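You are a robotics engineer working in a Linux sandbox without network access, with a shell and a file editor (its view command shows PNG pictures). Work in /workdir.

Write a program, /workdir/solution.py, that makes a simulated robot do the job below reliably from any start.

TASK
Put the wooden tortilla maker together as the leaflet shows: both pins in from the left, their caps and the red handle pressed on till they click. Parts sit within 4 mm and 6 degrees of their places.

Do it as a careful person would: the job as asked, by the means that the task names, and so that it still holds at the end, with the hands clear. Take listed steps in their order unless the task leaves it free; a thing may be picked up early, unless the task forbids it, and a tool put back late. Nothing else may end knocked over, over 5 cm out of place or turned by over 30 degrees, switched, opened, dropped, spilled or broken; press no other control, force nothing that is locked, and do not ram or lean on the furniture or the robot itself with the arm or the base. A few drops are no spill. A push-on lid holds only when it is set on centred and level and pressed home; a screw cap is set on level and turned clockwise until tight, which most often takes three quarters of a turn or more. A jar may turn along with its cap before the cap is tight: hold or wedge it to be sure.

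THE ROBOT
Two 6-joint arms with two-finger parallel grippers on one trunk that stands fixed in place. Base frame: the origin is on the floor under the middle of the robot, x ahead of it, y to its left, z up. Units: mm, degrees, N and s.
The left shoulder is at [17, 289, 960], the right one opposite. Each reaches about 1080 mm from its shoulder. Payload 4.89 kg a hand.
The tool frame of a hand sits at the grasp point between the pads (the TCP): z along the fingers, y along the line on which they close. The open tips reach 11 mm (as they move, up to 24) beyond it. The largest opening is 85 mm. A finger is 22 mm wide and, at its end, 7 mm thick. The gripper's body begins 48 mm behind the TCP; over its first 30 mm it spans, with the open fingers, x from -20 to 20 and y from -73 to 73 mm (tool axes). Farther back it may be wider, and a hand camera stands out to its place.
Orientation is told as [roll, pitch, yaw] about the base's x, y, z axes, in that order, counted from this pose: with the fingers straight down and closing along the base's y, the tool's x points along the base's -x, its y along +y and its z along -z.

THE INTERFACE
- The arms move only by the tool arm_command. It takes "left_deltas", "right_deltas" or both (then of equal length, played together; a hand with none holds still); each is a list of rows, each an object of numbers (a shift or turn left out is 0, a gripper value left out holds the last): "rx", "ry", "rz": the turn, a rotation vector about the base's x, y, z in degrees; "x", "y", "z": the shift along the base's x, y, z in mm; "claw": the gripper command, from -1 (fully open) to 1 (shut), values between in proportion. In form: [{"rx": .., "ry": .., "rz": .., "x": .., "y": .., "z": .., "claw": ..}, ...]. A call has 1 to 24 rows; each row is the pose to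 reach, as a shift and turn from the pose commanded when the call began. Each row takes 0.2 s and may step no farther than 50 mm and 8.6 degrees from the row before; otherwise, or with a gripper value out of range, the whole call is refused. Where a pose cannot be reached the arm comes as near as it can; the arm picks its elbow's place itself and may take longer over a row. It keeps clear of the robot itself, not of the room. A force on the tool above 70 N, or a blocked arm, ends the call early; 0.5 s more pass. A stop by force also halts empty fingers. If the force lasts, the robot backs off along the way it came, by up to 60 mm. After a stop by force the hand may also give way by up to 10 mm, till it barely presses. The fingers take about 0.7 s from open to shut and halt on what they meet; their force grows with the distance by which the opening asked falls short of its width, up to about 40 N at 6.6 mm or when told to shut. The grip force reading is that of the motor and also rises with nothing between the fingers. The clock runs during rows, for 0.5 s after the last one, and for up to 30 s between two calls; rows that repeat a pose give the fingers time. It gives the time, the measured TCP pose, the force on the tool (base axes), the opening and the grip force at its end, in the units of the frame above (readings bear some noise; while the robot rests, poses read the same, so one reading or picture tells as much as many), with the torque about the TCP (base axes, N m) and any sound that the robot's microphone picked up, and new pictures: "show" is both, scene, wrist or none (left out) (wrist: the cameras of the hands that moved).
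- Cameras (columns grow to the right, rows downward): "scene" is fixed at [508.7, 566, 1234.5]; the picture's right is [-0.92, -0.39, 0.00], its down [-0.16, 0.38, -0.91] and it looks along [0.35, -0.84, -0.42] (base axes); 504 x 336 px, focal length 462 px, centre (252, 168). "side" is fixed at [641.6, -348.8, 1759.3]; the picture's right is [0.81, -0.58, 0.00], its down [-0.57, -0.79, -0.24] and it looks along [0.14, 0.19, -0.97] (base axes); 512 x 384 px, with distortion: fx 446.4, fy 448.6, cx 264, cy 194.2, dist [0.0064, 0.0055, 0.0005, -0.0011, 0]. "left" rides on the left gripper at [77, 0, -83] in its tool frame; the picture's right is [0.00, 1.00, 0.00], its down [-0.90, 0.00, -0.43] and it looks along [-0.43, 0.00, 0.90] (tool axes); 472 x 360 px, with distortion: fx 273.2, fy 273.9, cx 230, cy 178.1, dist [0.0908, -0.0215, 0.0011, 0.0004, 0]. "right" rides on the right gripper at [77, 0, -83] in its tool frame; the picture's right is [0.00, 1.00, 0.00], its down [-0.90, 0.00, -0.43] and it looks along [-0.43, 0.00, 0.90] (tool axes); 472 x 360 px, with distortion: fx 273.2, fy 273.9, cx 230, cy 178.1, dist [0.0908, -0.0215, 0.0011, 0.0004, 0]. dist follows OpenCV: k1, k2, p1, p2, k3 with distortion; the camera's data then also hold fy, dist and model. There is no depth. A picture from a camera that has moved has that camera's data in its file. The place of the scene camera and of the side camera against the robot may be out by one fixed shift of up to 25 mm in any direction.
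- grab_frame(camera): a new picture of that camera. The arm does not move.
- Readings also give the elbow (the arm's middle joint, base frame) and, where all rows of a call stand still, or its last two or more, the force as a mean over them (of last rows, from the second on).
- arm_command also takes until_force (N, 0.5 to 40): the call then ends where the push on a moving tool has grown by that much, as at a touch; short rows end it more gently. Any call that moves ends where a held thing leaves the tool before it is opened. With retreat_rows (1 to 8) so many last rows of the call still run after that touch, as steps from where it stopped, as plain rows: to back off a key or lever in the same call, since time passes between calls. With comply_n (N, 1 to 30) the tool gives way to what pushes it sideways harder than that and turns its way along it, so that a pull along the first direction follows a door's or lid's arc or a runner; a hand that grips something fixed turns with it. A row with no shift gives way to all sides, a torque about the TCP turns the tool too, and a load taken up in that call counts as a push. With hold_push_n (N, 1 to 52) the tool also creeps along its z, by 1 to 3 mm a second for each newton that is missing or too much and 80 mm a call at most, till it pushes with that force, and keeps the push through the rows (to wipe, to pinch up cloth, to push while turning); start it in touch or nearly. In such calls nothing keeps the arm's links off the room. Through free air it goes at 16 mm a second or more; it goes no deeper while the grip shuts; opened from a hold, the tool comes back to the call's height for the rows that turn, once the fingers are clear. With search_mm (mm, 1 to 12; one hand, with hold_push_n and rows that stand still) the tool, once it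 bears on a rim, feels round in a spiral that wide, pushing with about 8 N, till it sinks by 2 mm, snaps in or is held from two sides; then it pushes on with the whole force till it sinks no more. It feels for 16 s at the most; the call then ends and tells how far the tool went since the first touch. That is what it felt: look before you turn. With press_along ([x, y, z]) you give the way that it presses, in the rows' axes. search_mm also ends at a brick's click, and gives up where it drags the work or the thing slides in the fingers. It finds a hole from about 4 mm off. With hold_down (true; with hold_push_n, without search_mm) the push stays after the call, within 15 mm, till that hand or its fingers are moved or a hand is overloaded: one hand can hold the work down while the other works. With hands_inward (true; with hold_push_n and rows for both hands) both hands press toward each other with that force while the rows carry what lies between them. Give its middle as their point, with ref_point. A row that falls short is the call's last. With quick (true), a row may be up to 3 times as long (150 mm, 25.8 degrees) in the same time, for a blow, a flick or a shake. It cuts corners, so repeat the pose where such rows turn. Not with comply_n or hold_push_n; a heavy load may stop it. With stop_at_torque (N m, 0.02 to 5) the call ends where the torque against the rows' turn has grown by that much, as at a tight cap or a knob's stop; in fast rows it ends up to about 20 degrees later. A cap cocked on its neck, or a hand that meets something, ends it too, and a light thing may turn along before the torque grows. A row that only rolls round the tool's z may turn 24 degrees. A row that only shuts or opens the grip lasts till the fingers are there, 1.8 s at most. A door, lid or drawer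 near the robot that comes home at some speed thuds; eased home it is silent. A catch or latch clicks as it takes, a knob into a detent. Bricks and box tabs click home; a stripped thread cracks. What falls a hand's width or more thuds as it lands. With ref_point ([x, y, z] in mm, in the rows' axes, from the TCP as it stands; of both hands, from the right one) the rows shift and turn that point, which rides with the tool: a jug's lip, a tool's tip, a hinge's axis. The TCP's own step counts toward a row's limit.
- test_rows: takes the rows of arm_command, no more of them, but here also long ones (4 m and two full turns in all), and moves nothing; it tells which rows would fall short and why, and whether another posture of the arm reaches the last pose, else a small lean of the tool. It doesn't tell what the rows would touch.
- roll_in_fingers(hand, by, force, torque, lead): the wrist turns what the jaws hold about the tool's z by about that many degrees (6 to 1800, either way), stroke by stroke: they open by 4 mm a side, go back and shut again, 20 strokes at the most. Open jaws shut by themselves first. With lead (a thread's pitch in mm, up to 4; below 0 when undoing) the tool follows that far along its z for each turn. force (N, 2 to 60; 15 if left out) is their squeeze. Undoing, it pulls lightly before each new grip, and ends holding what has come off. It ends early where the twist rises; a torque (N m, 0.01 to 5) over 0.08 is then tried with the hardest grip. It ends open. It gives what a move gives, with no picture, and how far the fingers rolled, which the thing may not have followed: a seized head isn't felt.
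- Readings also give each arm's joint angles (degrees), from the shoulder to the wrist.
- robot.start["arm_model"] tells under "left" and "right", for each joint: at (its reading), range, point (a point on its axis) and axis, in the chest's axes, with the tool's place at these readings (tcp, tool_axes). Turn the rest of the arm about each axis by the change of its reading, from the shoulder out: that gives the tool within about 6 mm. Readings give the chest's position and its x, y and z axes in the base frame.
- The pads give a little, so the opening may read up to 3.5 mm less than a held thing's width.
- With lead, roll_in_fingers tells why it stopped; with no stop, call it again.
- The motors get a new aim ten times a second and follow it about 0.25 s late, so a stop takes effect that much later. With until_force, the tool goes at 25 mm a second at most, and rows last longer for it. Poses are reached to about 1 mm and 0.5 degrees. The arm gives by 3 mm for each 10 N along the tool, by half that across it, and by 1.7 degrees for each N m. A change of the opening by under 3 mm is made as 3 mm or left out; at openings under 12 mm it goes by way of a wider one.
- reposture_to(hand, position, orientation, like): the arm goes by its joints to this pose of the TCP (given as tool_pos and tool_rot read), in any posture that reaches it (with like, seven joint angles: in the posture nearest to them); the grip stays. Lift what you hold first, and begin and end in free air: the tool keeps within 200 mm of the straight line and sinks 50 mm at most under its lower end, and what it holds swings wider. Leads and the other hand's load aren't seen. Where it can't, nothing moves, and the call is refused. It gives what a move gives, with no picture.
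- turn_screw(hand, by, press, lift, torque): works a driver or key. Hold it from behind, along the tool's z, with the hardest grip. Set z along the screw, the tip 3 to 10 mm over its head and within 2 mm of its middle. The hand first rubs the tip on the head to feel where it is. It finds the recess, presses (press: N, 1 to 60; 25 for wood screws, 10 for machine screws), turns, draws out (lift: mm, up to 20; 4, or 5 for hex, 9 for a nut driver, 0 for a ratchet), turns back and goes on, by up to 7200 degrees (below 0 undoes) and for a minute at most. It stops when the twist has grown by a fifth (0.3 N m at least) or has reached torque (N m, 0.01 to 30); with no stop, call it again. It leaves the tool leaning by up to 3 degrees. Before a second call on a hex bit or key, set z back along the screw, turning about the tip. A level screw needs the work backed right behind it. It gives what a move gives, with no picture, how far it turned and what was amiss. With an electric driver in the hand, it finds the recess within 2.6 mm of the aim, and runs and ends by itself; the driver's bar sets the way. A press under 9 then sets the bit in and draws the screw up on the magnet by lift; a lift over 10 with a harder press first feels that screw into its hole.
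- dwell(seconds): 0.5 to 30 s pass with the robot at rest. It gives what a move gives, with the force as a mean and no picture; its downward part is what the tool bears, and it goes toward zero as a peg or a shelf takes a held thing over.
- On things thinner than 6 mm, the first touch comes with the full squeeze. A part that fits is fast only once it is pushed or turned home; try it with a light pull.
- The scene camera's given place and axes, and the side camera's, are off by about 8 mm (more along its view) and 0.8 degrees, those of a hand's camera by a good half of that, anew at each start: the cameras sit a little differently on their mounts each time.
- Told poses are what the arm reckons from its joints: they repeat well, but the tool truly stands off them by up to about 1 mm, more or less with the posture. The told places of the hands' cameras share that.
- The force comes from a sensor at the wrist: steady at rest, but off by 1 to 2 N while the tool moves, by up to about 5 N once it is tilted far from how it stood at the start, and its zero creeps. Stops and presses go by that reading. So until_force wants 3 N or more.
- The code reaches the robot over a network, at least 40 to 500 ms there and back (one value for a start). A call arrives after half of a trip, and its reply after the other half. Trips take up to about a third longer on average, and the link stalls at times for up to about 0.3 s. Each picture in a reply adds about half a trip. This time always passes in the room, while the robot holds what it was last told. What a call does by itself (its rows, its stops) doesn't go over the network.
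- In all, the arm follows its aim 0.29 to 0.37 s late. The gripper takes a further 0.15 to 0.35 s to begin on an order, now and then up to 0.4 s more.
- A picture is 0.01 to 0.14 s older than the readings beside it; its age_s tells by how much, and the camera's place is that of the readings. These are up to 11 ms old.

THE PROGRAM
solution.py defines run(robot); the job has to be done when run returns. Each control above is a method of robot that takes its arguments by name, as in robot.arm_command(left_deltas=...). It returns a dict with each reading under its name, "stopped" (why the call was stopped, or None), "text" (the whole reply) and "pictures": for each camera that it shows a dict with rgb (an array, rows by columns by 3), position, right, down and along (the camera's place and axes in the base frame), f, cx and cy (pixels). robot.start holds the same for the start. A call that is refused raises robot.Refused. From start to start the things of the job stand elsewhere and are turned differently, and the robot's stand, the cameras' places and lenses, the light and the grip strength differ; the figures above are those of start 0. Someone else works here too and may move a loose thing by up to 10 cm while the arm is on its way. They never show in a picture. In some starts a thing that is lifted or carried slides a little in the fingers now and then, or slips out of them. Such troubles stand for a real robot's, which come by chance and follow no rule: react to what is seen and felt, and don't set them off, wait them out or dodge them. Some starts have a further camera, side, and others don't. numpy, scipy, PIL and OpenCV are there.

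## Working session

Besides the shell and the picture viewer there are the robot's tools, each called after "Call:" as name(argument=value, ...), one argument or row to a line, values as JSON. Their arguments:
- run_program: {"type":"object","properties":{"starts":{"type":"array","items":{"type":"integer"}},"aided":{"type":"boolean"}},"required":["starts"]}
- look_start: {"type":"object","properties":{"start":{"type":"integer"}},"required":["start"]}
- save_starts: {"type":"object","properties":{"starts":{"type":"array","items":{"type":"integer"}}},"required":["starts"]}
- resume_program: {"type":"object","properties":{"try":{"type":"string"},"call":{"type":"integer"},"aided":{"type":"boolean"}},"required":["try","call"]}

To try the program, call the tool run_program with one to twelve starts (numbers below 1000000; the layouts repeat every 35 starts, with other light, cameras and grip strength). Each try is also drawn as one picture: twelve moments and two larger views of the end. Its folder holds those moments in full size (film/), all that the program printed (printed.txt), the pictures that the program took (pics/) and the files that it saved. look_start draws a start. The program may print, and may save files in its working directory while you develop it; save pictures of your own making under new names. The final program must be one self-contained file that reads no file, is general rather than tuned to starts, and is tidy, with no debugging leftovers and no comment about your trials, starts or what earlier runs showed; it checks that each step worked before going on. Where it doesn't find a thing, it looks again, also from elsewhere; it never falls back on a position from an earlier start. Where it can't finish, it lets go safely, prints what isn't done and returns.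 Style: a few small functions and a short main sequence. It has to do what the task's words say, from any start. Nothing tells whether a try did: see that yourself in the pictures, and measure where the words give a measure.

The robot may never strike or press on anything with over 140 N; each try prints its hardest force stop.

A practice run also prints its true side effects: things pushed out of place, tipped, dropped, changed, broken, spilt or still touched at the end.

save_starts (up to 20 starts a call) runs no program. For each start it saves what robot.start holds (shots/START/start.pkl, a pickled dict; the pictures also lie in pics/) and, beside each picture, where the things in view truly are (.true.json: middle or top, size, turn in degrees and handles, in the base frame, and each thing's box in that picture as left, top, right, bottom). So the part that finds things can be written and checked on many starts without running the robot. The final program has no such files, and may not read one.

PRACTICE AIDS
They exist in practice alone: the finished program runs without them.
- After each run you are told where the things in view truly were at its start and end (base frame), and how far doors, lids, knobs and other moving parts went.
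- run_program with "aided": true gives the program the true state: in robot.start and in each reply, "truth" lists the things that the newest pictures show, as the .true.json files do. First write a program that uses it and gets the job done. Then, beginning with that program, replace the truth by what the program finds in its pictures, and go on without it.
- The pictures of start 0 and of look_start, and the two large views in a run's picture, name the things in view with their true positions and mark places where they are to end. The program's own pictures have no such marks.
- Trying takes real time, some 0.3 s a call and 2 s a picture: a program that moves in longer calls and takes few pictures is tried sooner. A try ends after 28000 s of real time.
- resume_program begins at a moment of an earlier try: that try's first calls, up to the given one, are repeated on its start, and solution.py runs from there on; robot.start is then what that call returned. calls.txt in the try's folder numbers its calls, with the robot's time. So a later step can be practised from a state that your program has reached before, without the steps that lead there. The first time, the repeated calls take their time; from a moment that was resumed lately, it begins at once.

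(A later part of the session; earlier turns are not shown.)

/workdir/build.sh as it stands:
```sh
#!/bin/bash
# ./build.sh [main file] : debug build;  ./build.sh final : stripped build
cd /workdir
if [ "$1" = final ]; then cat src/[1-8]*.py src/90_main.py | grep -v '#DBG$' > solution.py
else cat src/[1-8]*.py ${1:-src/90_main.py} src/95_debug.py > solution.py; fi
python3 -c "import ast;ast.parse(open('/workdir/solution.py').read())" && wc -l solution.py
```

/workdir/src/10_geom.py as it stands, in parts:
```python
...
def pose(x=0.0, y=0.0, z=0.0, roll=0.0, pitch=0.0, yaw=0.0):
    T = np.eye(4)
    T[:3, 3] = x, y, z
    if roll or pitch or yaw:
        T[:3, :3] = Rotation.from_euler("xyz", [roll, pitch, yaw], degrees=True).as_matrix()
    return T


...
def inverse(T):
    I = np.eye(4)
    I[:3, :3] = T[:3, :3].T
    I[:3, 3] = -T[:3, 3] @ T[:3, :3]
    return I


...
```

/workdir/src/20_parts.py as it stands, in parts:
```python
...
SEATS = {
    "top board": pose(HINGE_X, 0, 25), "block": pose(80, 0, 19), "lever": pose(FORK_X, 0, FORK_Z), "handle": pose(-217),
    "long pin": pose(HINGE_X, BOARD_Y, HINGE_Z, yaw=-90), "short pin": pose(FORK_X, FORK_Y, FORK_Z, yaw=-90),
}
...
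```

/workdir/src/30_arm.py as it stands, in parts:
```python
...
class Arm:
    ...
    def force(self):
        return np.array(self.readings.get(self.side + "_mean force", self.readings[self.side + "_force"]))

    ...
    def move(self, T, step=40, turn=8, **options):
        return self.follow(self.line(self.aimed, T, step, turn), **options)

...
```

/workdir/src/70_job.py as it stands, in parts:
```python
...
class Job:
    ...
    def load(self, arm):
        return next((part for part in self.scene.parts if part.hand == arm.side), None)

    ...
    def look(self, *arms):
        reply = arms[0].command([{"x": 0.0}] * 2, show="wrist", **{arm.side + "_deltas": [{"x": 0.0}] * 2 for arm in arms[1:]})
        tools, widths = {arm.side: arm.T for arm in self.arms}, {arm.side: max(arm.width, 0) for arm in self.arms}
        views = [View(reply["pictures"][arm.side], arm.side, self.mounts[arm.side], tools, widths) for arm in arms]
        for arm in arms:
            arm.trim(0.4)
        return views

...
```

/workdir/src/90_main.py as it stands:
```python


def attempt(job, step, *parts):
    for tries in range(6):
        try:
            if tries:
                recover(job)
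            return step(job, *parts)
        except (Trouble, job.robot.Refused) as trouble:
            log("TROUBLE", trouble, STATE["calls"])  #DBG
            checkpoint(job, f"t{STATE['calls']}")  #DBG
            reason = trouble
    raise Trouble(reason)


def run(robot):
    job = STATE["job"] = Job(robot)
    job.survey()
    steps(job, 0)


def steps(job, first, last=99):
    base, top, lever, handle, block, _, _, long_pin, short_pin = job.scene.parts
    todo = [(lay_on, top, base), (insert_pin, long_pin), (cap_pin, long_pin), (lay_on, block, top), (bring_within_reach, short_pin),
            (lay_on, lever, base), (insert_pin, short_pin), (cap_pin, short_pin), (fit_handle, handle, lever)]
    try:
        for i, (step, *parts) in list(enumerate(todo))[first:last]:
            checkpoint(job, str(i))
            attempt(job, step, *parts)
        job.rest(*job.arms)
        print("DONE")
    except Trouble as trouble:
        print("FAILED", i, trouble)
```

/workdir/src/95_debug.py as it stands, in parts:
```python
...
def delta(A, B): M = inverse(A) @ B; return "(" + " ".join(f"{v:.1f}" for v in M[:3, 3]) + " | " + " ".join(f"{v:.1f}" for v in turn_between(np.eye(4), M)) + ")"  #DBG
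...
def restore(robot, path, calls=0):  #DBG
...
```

```bash
cd /workdir && sed -n 120,400p runs/021_start36/log.txt | cut -c1-220; cat runs/021_start36/printed.txt; sed -n 20,30p runs/021_start36/calls.txt | cut -c1-400
```

```text
[483] lead (-0.6 0.0 -0.1 | -0.0 -0.0 0.1) [-0.5  0.5 -1.4] 8.0
[495]   ! left ['stopped in row 8 (left hand): UF']
[495] out 129.0 [-0.7 -0.3  0.2] [ 0.2 -3.3  0.8]
[506]   ! left ['stopped in row 24 (left hand): UF']
[506] out 1.0 [-1.  -0.2 -0.3] [ 0.7 -3.2  0.8]
[512] CHECKPOINT 2 198
[517] vantage right 0.0 20 0 0
[522] vantage right 0.0 20 0 0
[530] mouth cap 0.65/0.69/109 0.01/0.62/-71
[530] plan cap right (-7.7 0.0 18.0 | 0.0 -10.0 0.0) 40 [0. 0. 0.] [0. 0. 0.]
[539] hover cap 0.7 (-0.2 -0.2 0.0 | 0.0 0.0 -1.2)
[546] gripped 17.9 [-0.07  0.15  1.33] 37.5 (1.3 0.8 -0.8 | -0.0 -0.0 -0.1)
[549] vantage left -17.5 40 35 50
[557]   base (1.8 -6.4 0.0 | 0.0 0.0 0.3) [0.71 0.71]
[557]   locate cap 0.60 (0.5 0.2 -0.2 | 0.0 0.2 -0.1) 0.57 (0.6 0.4 -0.4 | 0.1 1.1 0.0)
[557] aim (5.4 2.7 40.2 | -0.1 0.4 -0.3)
[560] lead (-0.9 -0.1 0.4 | 0.0 0.1 0.1) [0.1 0.2 1.6] 17.9
[562]   base (0.3 -0.3 0.0 | 0.0 0.0 -0.2) [0.56 0.72]
[562]   locate cap 0.64 (-0.2 -0.0 -0.2 | -0.1 -0.0 0.1) 0.56 (-0.2 0.0 -0.2 | -0.1 -0.1 0.1)
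[562] aim (-0.9 -0.1 0.5 | 0.2 -0.0 0.3)
[563] lead (-0.9 -0.2 0.5 | 0.2 -0.0 -0.3) [-0.2 -0.1  1.3] 17.9
[574]   ! left ['stopped in row 7 (left hand): UF']
[574] touch (0.8 -0.2 0.8 | 0.0 -0.5 -0.2)
[577] lead (-0.8 0.1 0.3 | 0.2 -0.0 -0.2) [-0.6 -0.6  0.7] 17.9
[588]   ! right ['stopped in row 8 (right hand): UF']
[588] touch (0.2 -0.3 0.5 | 0.2 0.1 -0.2)
[594]   ! right ['heard: snap']
[594]   press 10.0 [  1.15 -23.12   0.8 ] [-9.08 24.74  1.95] True
[603] CHECKPOINT 3 239
[607] plan block right (0.0 0.0 27.5 | 0.0 0.0 90.0) 50 [0. 0. 0.] [0. 0. 0.]
[614] hover block 0.87 (0.6 0.6 0.0 | 0.0 0.0 0.1)
[620] gripped 28.1 [-0.47 -0.48  0.53] 37.7 (-0.2 -0.4 -0.3 | 0.2 -0.0 -0.2)
[624] vantage left -35.0 40 70 50
[632]   base (-0.0 0.6 0.0 | 0.0 0.0 0.3) [0.54 0.69]
[632]   locate top board 0.70 (0.2 -0.6 0.0 | 0.0 0.0 0.4) 0.64 (0.3 -0.7 0.0 | 0.0 0.0 0.4)
[632]   locate block 0.71 (0.3 0.1 0.2 | -0.0 0.1 0.0) 0.63 (0.2 0.1 0.3 | 0.0 0.1 0.0)
[632] aim (-0.2 -1.3 39.6 | -0.0 -0.1 -0.7)
[636] lead (0.0 -0.2 -0.2 | -0.0 0.0 -0.2) [-0.3  0.2 -0.1] 28.1
[637]   base (-0.0 -0.2 0.0 | 0.0 0.0 -0.0) [0.51 0.72]
[637]   locate top board 0.71 (0.0 0.1 0.0 | 0.0 0.0 -0.0) 0.65 (0.1 0.0 0.0 | 0.0 0.0 0.0)
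[637]   locate block 0.66 (-0.2 0.1 0.1 | -0.0 -0.0 0.0) 0.58 (-0.3 0.2 0.2 | 0.0 -0.1 0.0)
[637] aim (0.1 0.0 -0.2 | -0.0 0.1 -0.2)
[638] lead (-0.0 0.2 0.4 | 0.1 0.1 0.3) [-0.4  0.3  0. ] 28.1
[642]   ! right ['stopped in row 14 (right hand): UF']
[642] lead (0.1 -0.4 14.3 | -0.2 -0.1 0.0) [-1.  -0.4  3.4] 28.1
[644] lead (-0.7 0.7 -0.4 | 0.3 0.1 0.0) [-0.4 -0.2 -0.6] 28.1
[648]   ! right ['stopped in row 13 (right hand): UF']
[648] lead (0.4 0.8 15.6 | 0.1 -0.0 0.0) [-0.6  0.3  3.5] 28.1
[649] lead (-0.4 -0.5 -0.6 | 0.3 0.1 0.0) [-0.5  0.6 -0.8] 28.1
[653] lead (-0.4 0.3 0.6 | 0.1 -0.0 0.0) [-1.6  0.1  3.3] 28.1
[658]   base (-0.1 -0.3 0.0 | 0.0 0.0 -0.1) [0.51 0.75]
[658]   locate block 0.79 (-0.5 -1.1 0.0 | 0.0 0.0 0.2) 0.73 (-0.8 -1.1 0.1 | -0.2 0.8 0.2)
[658] CHECK block 0.79 (-0.5 -1.1 0.0 | 0.0 0.0 0.2)
[658] CHECKPOINT 4 262
[658] drag (830, -140, 0)
[664] plan bottom board right (91.1 0.0 73.0 | 0.0 -30.0 0.0) 85 [0. 0. 0.] [0. 0. 0.]
[670] hover bottom board 0.59 (-0.2 -0.2 0.0 | 0.0 0.0 0.2)
[677] gripped 63.8 [-0.37 -0.49  1.37] 37.6 (-0.0 -0.2 0.0 | -0.2 0.0 -0.0)
[684] dragged (-0.5 -2.2 -0.7 | -0.2 -0.2 1.5) [1.7 0.6 1.1] 63.8
[689]   base (-0.3 -0.5 0.0 | 0.0 0.0 0.2) [0.5]
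[689] CHECKPOINT 5 274
[689] plan lever right (-75.0 0.0 15.7 | 0.0 0.0 0.0) 46 [0. 0. 0.] [0. 0. 0.]
[693] hover lever 0.8 (0.2 -0.2 0.0 | 0.0 0.0 0.0)
[700] gripped 23.9 [-0.52 -0.27  0.4 ] 37.4 (0.1 -0.4 0.1 | -0.1 0.0 -0.2)
[703] vantage left -52.5 30 120 50
[709]   base (0.8 -0.4 0.0 | 0.0 0.0 -0.1) [0.73 0.75]
[709]   locate lever 0.73 (0.3 -0.1 -0.5 | -0.1 0.4 0.2) 0.65 (0.3 -0.1 -0.7 | -0.1 0.5 0.2)
[709] aim (-1.5 0.7 39.8 | 0.4 0.4 0.1)
[712] lead (-0.0 -0.2 -0.3 | -0.1 0.2 0.1) [-0.8  0.   0.5] 23.9
[713]   base (-0.3 -0.0 0.0 | 0.0 0.0 -0.2) [0.63 0.72]
[713]   locate lever 0.77 (0.2 0.2 -0.8 | 0.1 0.0 0.0) 0.71 (0.3 0.2 -1.1 | 0.2 -0.1 -0.0)
[713] aim (0.1 0.3 0.4 | -0.2 0.3 0.2)
[715] lead (0.0 -0.2 -0.0 | 0.1 -0.2 -0.3) [-0.7 -0.7 -0.2] 23.9
[720]   ! right ['stopped in row 22 (right hand): UF']
[720] lead (-0.1 -0.0 14.1 | -0.0 -0.8 -0.4) [-1.5  0.   1.3] 23.9
[721] lead (0.3 -0.1 1.2 | -0.1 -0.3 0.0) [-2.1 -0.4  2.8] 23.9
[729]   ! right ['stopped in row 8 (right hand): UF']
[729] lead (0.4 0.0 13.9 | 0.1 -0.5 0.0) [-1.1  0.1  1.7] 23.9
[730] lead (0.8 -0.0 0.8 | -0.1 -0.4 0.0) [-1.2 -0.2  2.1] 23.9
[738]   ! right ['stopped in row 7 (right hand): UF']
[738] lead (0.6 0.7 13.5 | -0.2 -0.2 0.0) [-1.3 -0.7  2.9] 23.9
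[739] lead (0.6 -0.2 0.2 | 0.1 -0.0 0.2) [0.4 0.8 1.8] 23.9
[747]   ! right ['stopped in row 8 (right hand): UF']
[747] lead (-0.0 -0.8 13.2 | 0.1 -0.0 0.0) [-2.5  0.4  3.1] 23.9
[748] lead (0.7 -0.1 0.3 | -0.0 -0.0 0.0) [-0.6 -0.8  2.1] 23.9
[756] lead (1.2 0.2 2.5 | 0.1 0.4 0.0) [1.6 0.3 7.9] 23.9
[762]   base (0.4 0.0 0.0 | 0.0 0.0 0.0) [0.58 0.68]
[762]   locate lever 0.72 (0.2 0.4 0.0 | 0.0 0.0 0.0) 0.76 (0.5 -0.3 0.3 | -3.9 -0.1 0.0)
[762] CHECK lever 0.76 (0.5 -0.3 0.3 | -3.9 -0.1 0.0)
[762] CHECKPOINT 6 302
[767] plan short pin right (15.0 0.0 18.0 | 0.0 0.0 0.0) 30 [0. 0. 0.] [0. 0. 0.]
[773] hover short pin 0.53 (-0.4 -1.4 -0.0 | -0.1 -0.0 1.0)
[780] gripped 8.0 [-0.56 -0.05  0.6 ] 37.9 (-0.1 0.3 0.4 | -0.1 -0.1 0.1)
[791]   ! right ['stopped in row 12 (right hand): UF']
[791] lead (-0.4 0.3 1.9 | -0.0 0.1 0.0) [-0.7 -0.1  1.6] 8.0
[800] plan short pin left (15.0 0.0 18.0 | 0.0 0.0 0.0) 30 [0. 0. 0.] [35.  0.  0.]
[805] hover short pin 0.6 (0.5 -0.5 0.0 | 0.0 0.0 -0.6)
[813] gripped 8.0 [-1.35  0.59 -0.28] 37.9 (-0.1 0.6 0.2 | 0.2 0.0 0.1)
[817] vantage right 35.0 40 0 -50
[825]   base (-0.4 -0.6 0.0 | 0.0 0.0 0.4) [0.51 0.68]
[825]   locate short pin 0.41 (-0.1 0.0 -0.0 | -0.0 0.0 -0.2) 0.60 (1.2 -0.1 -3.3 | 0.2 2.9 -0.4)
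[825] aim (0.5 19.5 38.9 | -0.3 3.1 0.3)
[828] lead (0.2 0.2 -0.2 | 0.2 0.3 -0.2) [-0.3  0.2 -0.1] 8.0
[829]   base (-0.0 -2.0 0.0 | 0.0 0.0 0.3) [0.63 0.68]
[829]   locate short pin 0.60 (-0.1 -0.0 -0.1 | 0.0 -0.1 0.2) 0.63 (0.6 0.0 -1.4 | -0.1 0.5 0.4)
[829] aim (-2.1 -0.0 1.7 | 0.3 0.8 -0.7)
[831] lead (-0.2 -0.0 -0.3 | -0.2 -0.2 -0.0) [-0.6 -0.2 -0.2] 8.0
[841]   ! right ['stopped in row 7 (right hand): UF']
[841] touch (0.3 0.1 -0.2 | 0.1 0.1 0.2)
[848] lead (-3.2 0.7 2.2 | -0.1 0.3 -0.1) [-6.4  9.   3.3] 8.0
[855] lead (-0.5 0.1 -0.4 | -0.2 -0.2 -0.0) [-1.  -0.4 -0.5] 8.0
[863] lead (-2.4 -0.3 1.6 | -0.1 0.1 -0.2) [-5.5  6.2  2.1] 8.0
[874]   ! left ['stopped in row 9 (left hand): UF']
[874] out 29.8 [-0.9  0.7  0.3] [ 0.5 -2.1  1.3]
[878]   ! left ['stopped in row 15 (left hand): UF']
[878] out 0.8 [-0.5  2.3  0.4] [-0.3 -0.3  0.1]
[884] CHECKPOINT 7 350
[889] vantage right 0.0 20 0 0
[895] vantage right 0.0 20 0 0
[904] mouth cap 0.60/0.61/122 0.00/0.54/-58
[904] plan cap right (-7.7 0.0 18.0 | 0.0 -10.0 0.0) 40 [0. 0. 0.] [0. 0. 0.]
[912] hover cap 0.75 (-0.6 -0.4 0.0 | 0.0 0.0 -1.7)
[919] gripped 17.9 [-0.3   0.04  0.57] 38.0 (-0.2 -0.1 0.4 | -0.0 0.1 -0.0)
[923] vantage left -17.5 30 35 50
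[931]   base (4.0 -2.8 0.0 | 0.0 0.0 -2.1) [0.58 0.68]
[931]   locate cap 0.61 (0.4 -0.1 -0.2 | -0.0 0.0 0.0) 0.56 (0.5 -0.3 -0.2 | 0.0 0.5 0.0)
[931] aim (6.0 2.2 39.9 | 0.1 -0.2 2.2)
[934] lead (-0.1 -0.3 0.6 | 0.1 0.1 -0.2) [ 0.4 -0.5  0.4] 17.9
[936]   base (-0.2 -0.3 0.0 | 0.0 0.0 -0.0) [0.58 0.68]
[936]   locate cap 0.58 (0.0 0.2 -0.0 | 0.1 -0.2 -0.1) 0.50 (-0.2 0.3 0.0 | 0.2 -1.3 -0.1)
[936] aim (0.2 -0.1 0.6 | -0.0 -0.1 -0.1)
[937] lead (0.2 -0.1 0.6 | -0.0 -0.1 -0.1) [ 0.  -0.5  0.4] 17.9
[947]   ! left ['stopped in row 6 (left hand): UF']
[947] touch (-0.3 -0.5 -0.2 | -0.1 0.0 -0.2)
[950] lead (0.0 -0.2 0.2 | -0.0 -0.0 -0.1) [-1.3 -2.9  0. ] 17.9
[961]   ! right ['stopped in row 8 (right hand): UF']
[961] touch (0.8 0.3 0.3 | 0.1 -0.2 -0.0)
[969]   ! right ['heard: snap']
[969]   press 12.5 [ -3.15 -24.27   0.76] [-6.99 26.07  3.14] True
[978] CHECKPOINT 8 392
[983] vantage right 0.0 20 0 0
[989] vantage right 0.0 20 0 0
[997] mouth handle 0.57/0.80/97 0.03/0.76/-83
[997] plan handle right (-15.4 0.0 14.8 | 0.0 -20.0 0.0) 50 [0. 0. 0.] [0. 0. 0.]
[1006] hover handle 0.85 (0.0 -0.5 0.0 | 0.0 0.0 -0.1)
[1013] gripped 28.1 [-0.66 -0.15  0.95] 37.9 (0.2 0.3 -0.1 | -0.1 0.1 0.1)
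[1018] vantage left -70.0 30 70 50
[1025]   base (-1.2 0.3 0.0 | 0.0 0.0 -0.1) [0.65 0.71]
[1025]   locate lever 0.78 (0.2 -0.5 0.0 | -0.0 0.0 -0.1) 0.70 (0.2 -0.6 0.0 | 0.0 0.0 -0.1)
[1025]   locate handle 0.80 (0.5 -0.0 0.3 | 0.0 -0.1 0.0) 0.74 (0.4 -0.0 0.5 | 0.0 -0.1 0.0)
[1025] aim (0.6 -3.5 39.9 | 0.1 0.0 0.3)
[1029] lead (0.0 0.4 0.1 | 0.1 0.0 0.3) [-0.9 -0.2  0.1] 28.1
[1030]   base (-0.7 -0.3 0.0 | 0.0 0.0 0.0) [0.53 0.72]
[1030]   locate lever 0.76 (0.0 -0.1 0.0 | 0.0 -0.0 0.1) 0.68 (-0.0 -0.1 0.0 | 0.0 -0.0 0.1)
[1030]   locate handle 0.81 (0.0 -0.1 0.1 | -0.0 0.1 0.0) 0.76 (-0.0 -0.2 0.1 | 0.1 0.1 -0.0)
[1030] aim (0.2 0.3 -0.0 | 0.2 0.1 0.2)
[1032] lead (-0.4 -0.3 0.2 | 0.2 0.1 0.2) [-0.8 -0.1  0.3] 28.1
[1037] lead (-0.6 -0.2 -0.3 | 0.2 0.2 0.2) [-2.3 -0.6 -0.6] 28.1
[1051]   ! right ['stopped in row 6 (right hand): UF']
[1051] touch (-0.3 0.7 -0.2 | 0.0 -0.2 0.1)
[1061]   ! left ['stopped in row 8 (left hand): UF']
[1061] touch (1.7 -0.0 0.2 | 0.0 -0.0 -0.1)
[1066]   ! right ['heard: snap']
[1066]   press 7.5 [22.52  2.91 -4.15] [-17.3    0.56   3.74] True
[66] the left arm was stopped on its way 25
[138] the left arm was stopped on its way 54
[219] the left arm was stopped on its way 84
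[340] the top board does not sit right 128
DONE
20 57.7 s arm_command
21 58.9 s arm_command
22 60.3 s arm_command
23 62.7 s arm_command
24 64.9 s arm_command
25 66.5 s arm_command
26 68.1 s arm_command
27 69.5 s arm_command
28 71.3 s arm_command
29 75.8 s arm_command
30 80.7 s arm_command
```

```bash
cd /workdir && grep -n "CHECKPOINT 5" -A80 runs/021_start44/log.txt | cut -c1-260; cat runs/021_start44/printed.txt
```

```text
107:[406] CHECKPOINT 5 154
108-[406] plan lever right (-75.0 0.0 15.7 | 0.0 0.0 0.0) 46 [0. 0. 0.] [0. 0. 0.]
109-[410] hover lever 0.83 (-0.1 -0.1 0.0 | 0.0 0.0 0.1)
110-[419] gripped 24.1 [ 0.22 -0.03  1.  ] 35.4 (0.3 -0.6 -0.3 | 0.0 -0.2 0.1)
111-[423] vantage left -52.5 30 120 50
112-[429]   base (0.1 -0.3 0.0 | 0.0 0.0 -0.0) [0.67 0.73]
113-[429]   locate lever 0.70 (-0.8 -0.0 -0.5 | -0.1 0.4 0.1) 0.64 (-0.9 -0.0 -0.8 | -0.3 0.4 0.1)
114-[429] aim (0.7 0.3 39.8 | 0.3 0.6 -0.1)
115-[432] lead (0.4 -0.1 0.1 | -0.1 -0.0 -0.1) [ 0.1  0.3 -0.2] 24.1
116-[434]   base (-0.1 0.1 0.0 | 0.0 0.0 0.1) [0.57 0.67]
117-[434]   locate lever 0.67 (0.1 -0.0 -0.3 | 0.1 -0.0 0.0) 0.60 (0.2 -0.1 -0.7 | 0.0 0.1 -0.0)
118-[434] aim (0.4 -0.4 0.5 | -0.2 -0.0 -0.2)
119-[435] lead (0.5 -0.4 0.2 | -0.2 -0.0 -0.2) [ 0.2  0.3 -0.4] 24.1
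120-[440]   ! right ['stopped in row 21 (right hand): UF']
121-[440] lead (-0.1 -0.3 13.1 | -0.2 -0.4 -0.2) [-0.1  0.5  1.8] 24.1
122-[442] lead (-0.0 -0.3 0.2 | 0.1 -0.2 -0.2) [-0.3  0.4  1.4] 24.1
123-[450]   ! right ['stopped in row 8 (right hand): UF']
124-[450] lead (-0.1 -0.1 12.3 | -0.0 -0.1 -0.2) [-0.9  0.1  1. ] 24.1
125-[451] lead (0.6 -0.1 -0.5 | -0.0 -0.1 -0.2) [0.1 0.3 0.8] 24.1
126-[460]   ! right ['stopped in row 8 (right hand): UF']
127-[460] lead (0.4 -0.4 12.6 | -0.0 -0.3 -0.2) [0.8 0.4 0.2] 24.1
128-[461] lead (0.7 -0.4 -0.5 | -0.1 0.2 -0.2) [ 0.3  0.1 -0.3] 24.1
129-[469]   ! right ['stopped in row 8 (right hand): UF']
130-[469] lead (-0.1 -0.8 12.4 | -0.1 0.1 -0.3) [-0.6  0.3  1.6] 24.1
131-[470] lead (0.3 -0.6 -0.6 | -0.1 0.1 -0.2) [-0.4  0.4  0.7] 24.1
132-[478]   ! right ['stopped in row 7 (right hand): UF']
133-[478] lead (0.2 -0.4 11.6 | -0.1 0.1 -0.2) [-0.2  0.2  0.3] 24.1
134-[480] lead (0.6 0.3 -0.7 | -0.1 0.1 0.3) [ 0.4  0.3 -0.5] 24.1
135-[480] TROUBLE the lever does not go into its place 180
136-[480] CHECKPOINT t180 180
137-[482] vantage left 0.0 40 35 0
138-[485] vantage left -7.5 40 120 0
139-[488]   ! left ['left hand out of reach, approached as far as the arm can: row 8 (row 8: the arm would meet the other arm; short by 7.0 mm and 3.0 degrees)']
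140-[488] TROUBLE the left arm was stopped on its way 184
141-[488] CHECKPOINT t184 184
142-[489] vantage left 0.0 40 35 0
143-[493] vantage left -7.5 40 120 0
144-[496]   ! left ['left hand out of reach, approached as far as the arm can: row 10 (row 10: the arm would meet the other arm; short by 13.0 mm and 6.0 degrees)']
145-[496] TROUBLE the left arm was stopped on its way 188
146-[496] CHECKPOINT t188 188
147-[498] vantage left 0.0 40 35 0
148-[501] vantage left -7.5 40 120 0
149-[504]   ! left ['left hand out of reach, approached as far as the arm can: row 9 (row 9: the arm would meet the other arm; short by 12.0 mm and 5.0 degrees)']
150-[504] TROUBLE the left arm was stopped on its way 192
151-[504] CHECKPOINT t192 192
152-[506] vantage left 0.0 40 35 0
153-[509] vantage left -7.5 40 120 0
154-[512]   ! left ['left hand out of reach, approached as far as the arm can: row 10 (row 10: the arm would meet the other arm; short by 12.0 mm and 6.0 degrees)']
155-[512] TROUBLE the left arm was stopped on its way 196
156-[512] CHECKPOINT t196 196
157-[514] vantage left 0.0 40 35 0
158-[517] vantage left -7.5 40 120 0
159-[521]   ! left ['left hand out of reach, approached as far as the arm can: row 10 (row 10: the arm would meet the other arm; short by 13.0 mm and 6.0 degrees)']
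160-[521] TROUBLE the left arm was stopped on its way 200
161-[521] CHECKPOINT t200 200
[480] the lever does not go into its place 180
[488] the left arm was stopped on its way 184
[496] the left arm was stopped on its way 188
[504] the left arm was stopped on its way 192
[512] the left arm was stopped on its way 196
[521] the left arm was stopped on its way 200
FAILED 5 the left arm was stopped on its way
```

View /workdir/runs/021_start36/film.png

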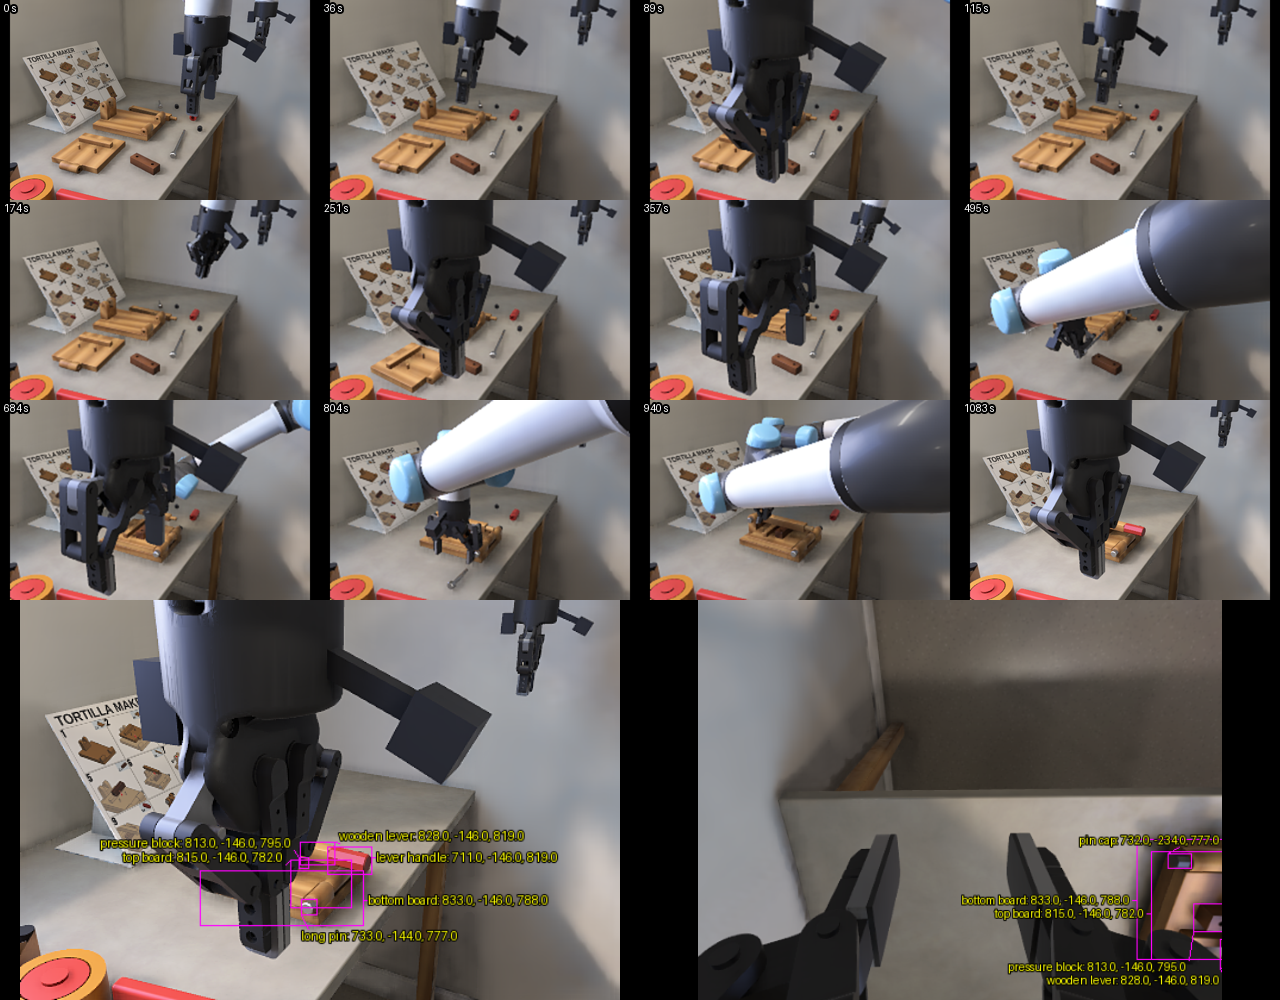

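```bash
cd /workdir; for r in 021_start49 021_start50 018_start0; do echo == $r; f=runs/$r/log.txt; [ -f $f ] || f=runs/$r/printed.txt; grep -n "plan lever" -A22 $f | grep -v "base (" | cut -c1-200 | sed '/CHECK lever/q'; done; echo; grep -n "TROUBLE" -B14 runs/021_start50/log.txt | grep -v found | cut -c1-220
```

```text
== 021_start49
94:[370] plan lever right (-75.0 0.0 15.7 | 0.0 0.0 0.0) 46 [0. 0. 0.] [0. 0. 0.]
95-[374] hover lever 0.84 (-0.1 0.5 0.0 | 0.0 0.0 0.2)
96-[383] gripped 24.1 [ 0.34 -0.18 -0.12] 37.8 (-0.0 0.0 -0.1 | -0.1 -0.1 -0.1)
97-[387] vantage left -52.5 30 120 50
99-[393]   locate lever 0.67 (0.2 0.1 -0.3 | -0.0 0.1 -0.2) 0.59 (0.3 0.2 -0.6 | 0.1 0.3 -0.1)
100-[393] aim (-0.3 0.9 40.2 | 0.3 0.1 0.3)
101-[397] lead (-0.2 0.7 0.7 | -0.2 0.0 0.3) [ 0.5 -0.2 -1.3] 24.1
103-[398]   locate lever 0.72 (-0.1 -0.0 -0.6 | -0.0 0.2 0.2) 0.66 (-0.1 -0.1 -1.1 | -0.1 0.3 0.2)
104-[398] aim (-0.2 0.5 0.7 | -0.2 0.3 0.1)
105-[400] lead (-0.2 0.4 -0.7 | -0.2 0.2 0.1) [ 0.6 -0.1 -1.4] 24.1
106-[406] lead (-0.1 0.0 1.5 | -0.1 0.3 -0.1) [0.2 0.9 3.5] 24.1
108-[411]   locate lever 0.76 (0.2 -0.1 0.0 | 0.0 0.0 -0.3) 0.71 (0.1 -0.6 0.2 | -3.3 -0.1 -0.2)
109-[411] CHECK lever 0.76 (0.2 -0.1 0.0 | 0.0 0.0 -0.3)
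== 021_start50
134:[516] plan lever right (-75.0 0.0 15.7 | 0.0 0.0 0.0) 46 [0. 0. 0.] [0. 0. 0.]
135-[522] hover lever 0.77 (1.6 0.1 0.0 | 0.0 0.0 0.1)
136-[529] gripped 24.1 [-0.67  0.8  -0.19] 26.8 (-0.3 -0.1 0.4 | 0.1 0.1 0.0)
137-[533] vantage left -52.5 30 120 50
139-[538]   locate lever 0.64 (0.3 -0.0 0.2 | -0.0 0.7 0.6) 0.61 (0.9 0.5 0.0 | 0.7 0.1 0.1)
140-[538] aim (0.6 -0.1 38.6 | 0.0 0.8 -0.2)
141-[542] lead (0.1 -0.7 -0.2 | -0.1 0.2 -0.2) [-0.5 -0.4 -0.5] 24.1
143-[543]   locate lever 0.65 (0.3 0.3 -0.2 | 0.4 -0.7 -0.4) 0.62 (0.5 0.4 -0.2 | 0.8 -0.9 -0.5)
144-[543] aim (-0.4 -0.0 1.0 | -0.5 -0.5 0.1)
145-[544] lead (-0.4 0.1 0.2 | -0.1 -0.2 0.1) [-1.  -0.3 -1. ] 24.1
146-[550]   ! right ['stopped in row 22 (right hand): UF']
147-[550] lead (-0.1 0.6 12.5 | -0.0 -0.6 0.1) [-1.3  0.2  0.7] 24.1
148-[551] lead (0.8 -0.1 -0.6 | 0.1 0.1 0.1) [ 0.1  0.2 -1.2] 24.1
149-[559]   ! right ['stopped in row 8 (right hand): UF']
150-[559] lead (0.4 0.3 12.5 | -0.0 -0.3 0.1) [-1.   1.   0.4] 24.1
151-[560] lead (0.8 0.3 -0.5 | -0.0 -0.3 0.1) [-1.2  0.8  0.3] 24.1
152-[568]   ! right ['stopped in row 8 (right hand): UF']
153-[568] lead (0.4 0.3 12.4 | -0.1 -0.5 0.1) [-2.5  0.6  2. ] 24.1
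154-[570] lead (0.6 0.3 -0.8 | -0.0 0.2 0.1) [-0.9  0.5 -0.2] 24.1
155-[578] lead (0.8 -0.2 2.2 | -0.0 0.6 0.1) [-0.8  0.5  4.9] 24.1
== 018_start0
28:[328] plan lever right (-75.0 0.0 15.7 | 0.0 0.0 0.0) 46 [0. 0. 0.] [0. 0. 0.]
29-[333] hover lever 0.82 (0.3 0.2 0.0 | 0.0 0.0 0.1)
30-[341] gripped 24.1 [-0.05  0.24  0.37] 39.7 (-0.1 0.3 0.5 | 0.0 0.3 -0.2)
31-[344] vantage left -52.5 30 120 50
33-[350]   locate lever 0.73 (0.3 0.3 -0.3 | 0.0 -0.1 0.1) 0.69 (0.4 0.4 -0.5 | -0.1 -0.2 0.0)
34-[350] aim (-0.1 0.3 39.4 | 0.3 0.1 -0.0)
35-[354] lead (0.2 -0.0 0.1 | -0.2 -0.1 -0.0) [ 0.1  0.3 -0.6] 24.1
37-[355]   locate lever 0.69 (0.4 0.2 -0.3 | 0.0 0.1 -0.0) 0.66 (0.5 0.3 -0.5 | -0.2 -0.0 -0.1)
38-[355] aim (0.2 0.3 0.4 | -0.2 -0.0 -0.0)
39-[357] lead (0.1 0.3 0.3 | -0.2 -0.0 -0.0) [ 0.   0.3 -0.6] 24.1
40-[362] lead (0.1 -0.1 1.5 | -0.1 0.2 -0.0) [-0.1  0.5  2.1] 24.1
42-[367]   locate lever 0.71 (-0.1 0.2 -0.0 | -0.0 -0.0 0.1) 0.75 (0.8 -0.5 -0.9 | -3.9 -0.2 0.1)
43-[367] CHECK lever 0.75 (0.9 -0.7 -0.5 | -4.1 -0.1 0.1)

24-[105]   locate top board 0.57 (-0.1 0.1 -0.0 | -0.0 0.1 -0.1) 0.49 (-0.1 0.1 -0.0 | 0.0 0.1 -0.1)
25-[105] aim (-0.2 -1.6 -0.6 | -0.1 -0.1 0.2)
26-[107] lead (-0.4 -0.5 -0.2 | -0.1 -0.1 0.2) [-0.6  0.8 -4. ] 18.0
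27-[112] lead (-0.3 -0.7 2.6 | -0.2 0.2 0.1) [-0.1  1.6  2.3] 18.0
28-[118]   base (-0.2 -0.9 0.0 | 0.0 0.0 0.4) [0.47]
29-[118]   locate top board 0.53 (0.5 0.7 0.0 | 0.0 0.0 -0.1) 0.48 (0.4 -0.0 0.3 | -1.3 -0.2 -0.2)
30-[118] CHECK top board 0.53 (0.5 0.7 0.0 | 0.0 0.0 -0.1)
31-[118] CHECKPOINT 1 44
32-[118] drag (910, -220, 0)
33-[118] plan bottom board right (92.3 0.0 72.6 | 0.0 -20.0 0.0) 85 [0. 0. 0.] [0. 0. 0.]
34-[125] hover bottom board 0.49 (0.3 -0.2 0.0 | 0.0 0.0 -0.2)
35-[132] gripped 63.9 [-0.12 -0.02  0.28] 27.6 (0.1 0.5 -0.2 | -0.2 -0.2 0.1)
36-[144] dragged (0.2 2.4 -1.5 | 0.2 -0.0 -0.2) [-2.1  3.5  0.3] 70.4
37-[149]   base (1.4 2.9 0.0 | 0.0 0.0 1.4) [0.08]
38:[149] TROUBLE the bottom board is no longer where it was 56
--
48-[190] drag (930, -160, 0)
49-[201] plan bottom board right (91.1 0.0 73.0 | 0.0 -30.0 0.0) 85 [0. 0. 0.] [0. 0. 0.]
50-[207] hover bottom board 0.56 (-0.5 -0.0 0.0 | 0.0 0.0 -0.1)
51-[215] gripped 63.9 [0.14 1.12 2.62] 26.3 (-0.7 -0.4 -0.5 | -0.2 0.0 -0.0)
52-[218] dragged (-0.9 2.1 -3.1 | -0.3 0.0 -1.0) [0.  3.9 0.5] 66.0
53-[223]   base (-0.7 7.9 0.0 | 0.0 0.0 -4.5) [0.53]
54:[223] TROUBLE the bottom board did not slide all the way 88
```

```bash
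cd /workdir && ls runs/021_start44/ runs/021_start44/film; ls runs/021_start44/pics | tail -12; cat sn.py; ls runs/005_start0 | head -40
```

```text
runs/021_start44/:
calls.txt
cp_0.pkl
cp_1.pkl
cp_2.pkl
cp_3.pkl
cp_4.pkl
cp_5.pkl
cp_t180.pkl
cp_t184.pkl
cp_t188.pkl
cp_t192.pkl
cp_t196.pkl
cp_t200.pkl
film
film.png
log.txt
pics
printed.txt
s001_hover.pkl
s002_topboard.pkl
s003_topboard.pkl
s004_topboard.pkl
s005_hover.pkl
s006_hover.pkl
s007_longpin.pkl
s008_longpin.pkl
s009_mouth.pkl
s010_hover.pkl
s011_cap.pkl
s012_cap.pkl
s013_hover.pkl
s014_topboard.pkl
s015_block.pkl
s016_topboard.pkl
s017_block.pkl
s018_block.pkl
s019_hover.pkl
s020_hover.pkl
s021_lever.pkl
s022_lever.pkl
solution.py

runs/021_start44/film:
00_0s.png
01_25s.png
02_64s.png
03_82s.png
04_109s.png
05_142s.png
06_185s.png
07_235s.png
08_294s.png
09_345s.png
10_432s.png
11_521s.png
203_right.json
203_right.png
223_left.json
223_left.png
227_left.json
227_left.png
231_left.json
231_left.png
236_left.json
236_left.png
240_left.json
240_left.png
# sn.py scale cols files... : overlays of snapshots -> tmp/a.png   (scale<0: no overlay)
exec(open('/workdir/dev.py').read())
sc=float(sys.argv[1]);ims=[]
for f in sys.argv[3:]:
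    V,P,_=load_snap(f)
    ims+=[overlay(v,P if sc>0 else [],abs(sc)) for v in V]
tile(ims,int(sys.argv[2]))
calls.txt
film
film.png
pics
printed.txt
solution.py
v00_cap.pkl
v01_cap.pkl
v02_cap.pkl
v03_han.pkl
v04_han.pkl
v05_han.pkl
v06_lp.pkl
v07_lp.pkl
v08_lp.pkl
v09_sp.pkl
v10_lev.pkl
v11_lev.pkl
v12_lev.pkl
v13_lev.pkl
v14_bot.pkl
v15_bot.pkl
v16_bot.pkl
v17_bot.pkl
v18_bot.pkl
v19_bot.pkl
v20_bot.pkl
v21_bot.pkl
v22_blk.pkl
v23_blk.pkl
v24_top.pkl
v25_top.pkl
v26_top.pkl
```

```bash
cd /workdir && cat montp.py zoom.py; python3 montp.py tmp/a.png 4 0.8 None runs/005_start0/v1[0-9]_*.pkl runs/005_start0/v2[01]_*.pkl
```

```text
import sys,pickle,cv2,numpy as np
from PIL import Image
out,cols,sc=sys.argv[1],int(sys.argv[2]),float(sys.argv[3]);crop=eval(sys.argv[4]);fs=sys.argv[5:]
ims=[]
for f in fs:
    r=pickle.load(open(f,'rb'));p=list(r['pictures'].values())[0] if 'pictures' in r else r
    a=p['rgb']
    if crop: a=a[crop[1]:crop[3],crop[0]:crop[2]]
    a=cv2.resize(a,None,fx=sc,fy=sc,interpolation=cv2.INTER_CUBIC)
    cv2.putText(a,f.split('/')[-1][:-4],(3,14),0,.5,(255,255,0))
    ims.append(Image.fromarray(a))
w=max(i.width for i in ims);h=max(i.height for i in ims)
W=Image.new('RGB',(cols*w,-(-len(ims)//cols)*h))
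for k,i in enumerate(ims):W.paste(i,((k%cols)*w,(k//cols)*h))
W.save(out)
import sys,pickle,cv2,numpy as np
from PIL import Image
# zoom.py out cols size  file:u:v:half ...
out,cols,sz=sys.argv[1],int(sys.argv[2]),int(sys.argv[3])
ims=[]
for a in sys.argv[4:]:
    f,u,v,h=a.split(':');u,v,h=int(u),int(v),int(h)
    if f.endswith('png'): im=np.array(Image.open(f).convert('RGB'))
    else:
        r=pickle.load(open(f,'rb'));im=(list(r['pictures'].values())[0] if 'pictures' in r else r)['rgb']
    c=cv2.getRectSubPix(im,(2*h,2*h),(u-.5,v-.5)).astype(float)
    c=(np.clip(c/np.percentile(c,99),0,1)**.7*255).astype(np.uint8)
    ims.append(Image.fromarray(cv2.resize(c,(sz,sz),interpolation=cv2.INTER_CUBIC)))
W=Image.new('RGB',(cols*sz,-(-len(ims)//cols)*sz))
for k,i in enumerate(ims):W.paste(i,((k%cols)*sz,(k//cols)*sz))
W.save(out)
```

View /workdir/tmp/a.png

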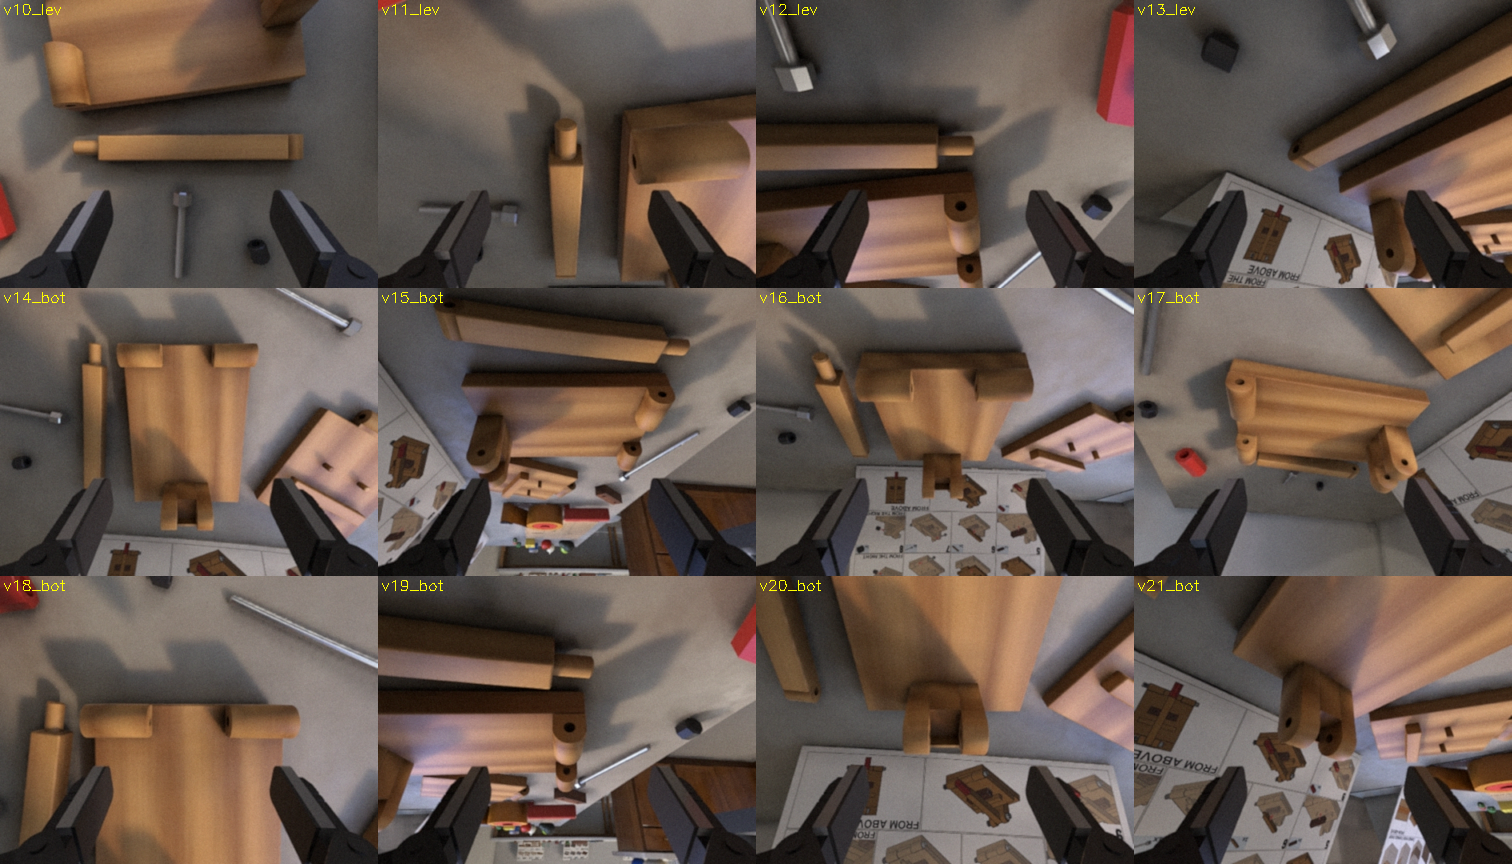

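```bash
cd /workdir && R=runs/005_start0; python3 zoom.py tmp/a.png 3 480 $R/v20_bot.pkl:237:180:65 $R/v21_bot.pkl:230:165:70 $R/v16_bot.pkl:233:232:38 $R/v14_bot.pkl:233:272:42 $R/v10_lev.pkl:355:183:35 $R/v18_bot.pkl:237:185:70
```

```text
(no output)
```

View /workdir/tmp/a.png

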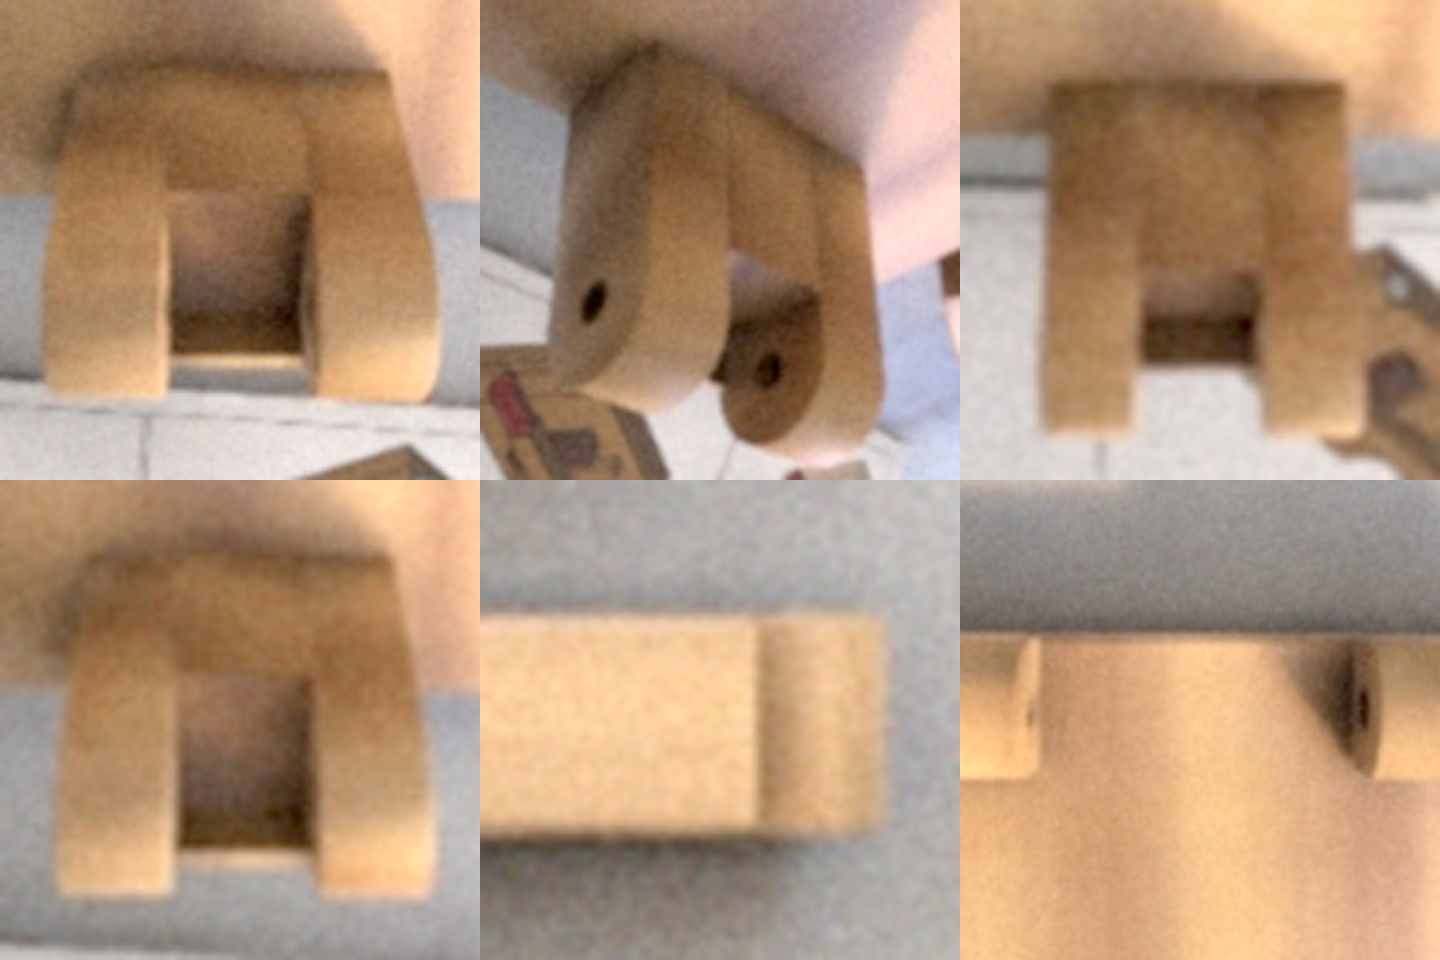

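```bash
cd /workdir && cat > tmp/m2.py <<'EOF'


def run(robot):
    job = restore(robot, "/workdir/runs/021_start44/cp_t180.pkl", 180)
    arm, base = job.right, job.scene.base
    lever = job.load(arm)
    seat = base.T @ SEATS["lever"]
    def go(x, y, z, step=2, **o):
        arm.move(seat @ pose(x, y, z) @ inverse(lever.T), step=step, **o)
        print((x, y, z), delta(seat, arm.T @ lever.T), arm.force, np.array(job.readings["right_ft_torque"]), job.readings["stopped"] is not None)
    go(0, 0, 20)
    for z in (16, 14, 13, 12, 11, 10, 9):
        go(0, 0, z)
    go(0, 0, 18)
    go(-5, 0, 18)
    for z in (14, 12, 10, 8, 5, 2):
        go(-5, 0, z)
        if arm.force[2] > 8: break
    else:
        for x in (-3, -2, -1, 0, 1, 2, 3):
            go(x, 0, 1.5)
    job.look(job.right, job.left)
    print([(t["name"], t) for t in job.readings.get("truth", []) if "lever" in str(t) or "bottom" in str(t)][:3])
EOF
./build.sh tmp/m2.py
```

```text
1593 solution.py
```

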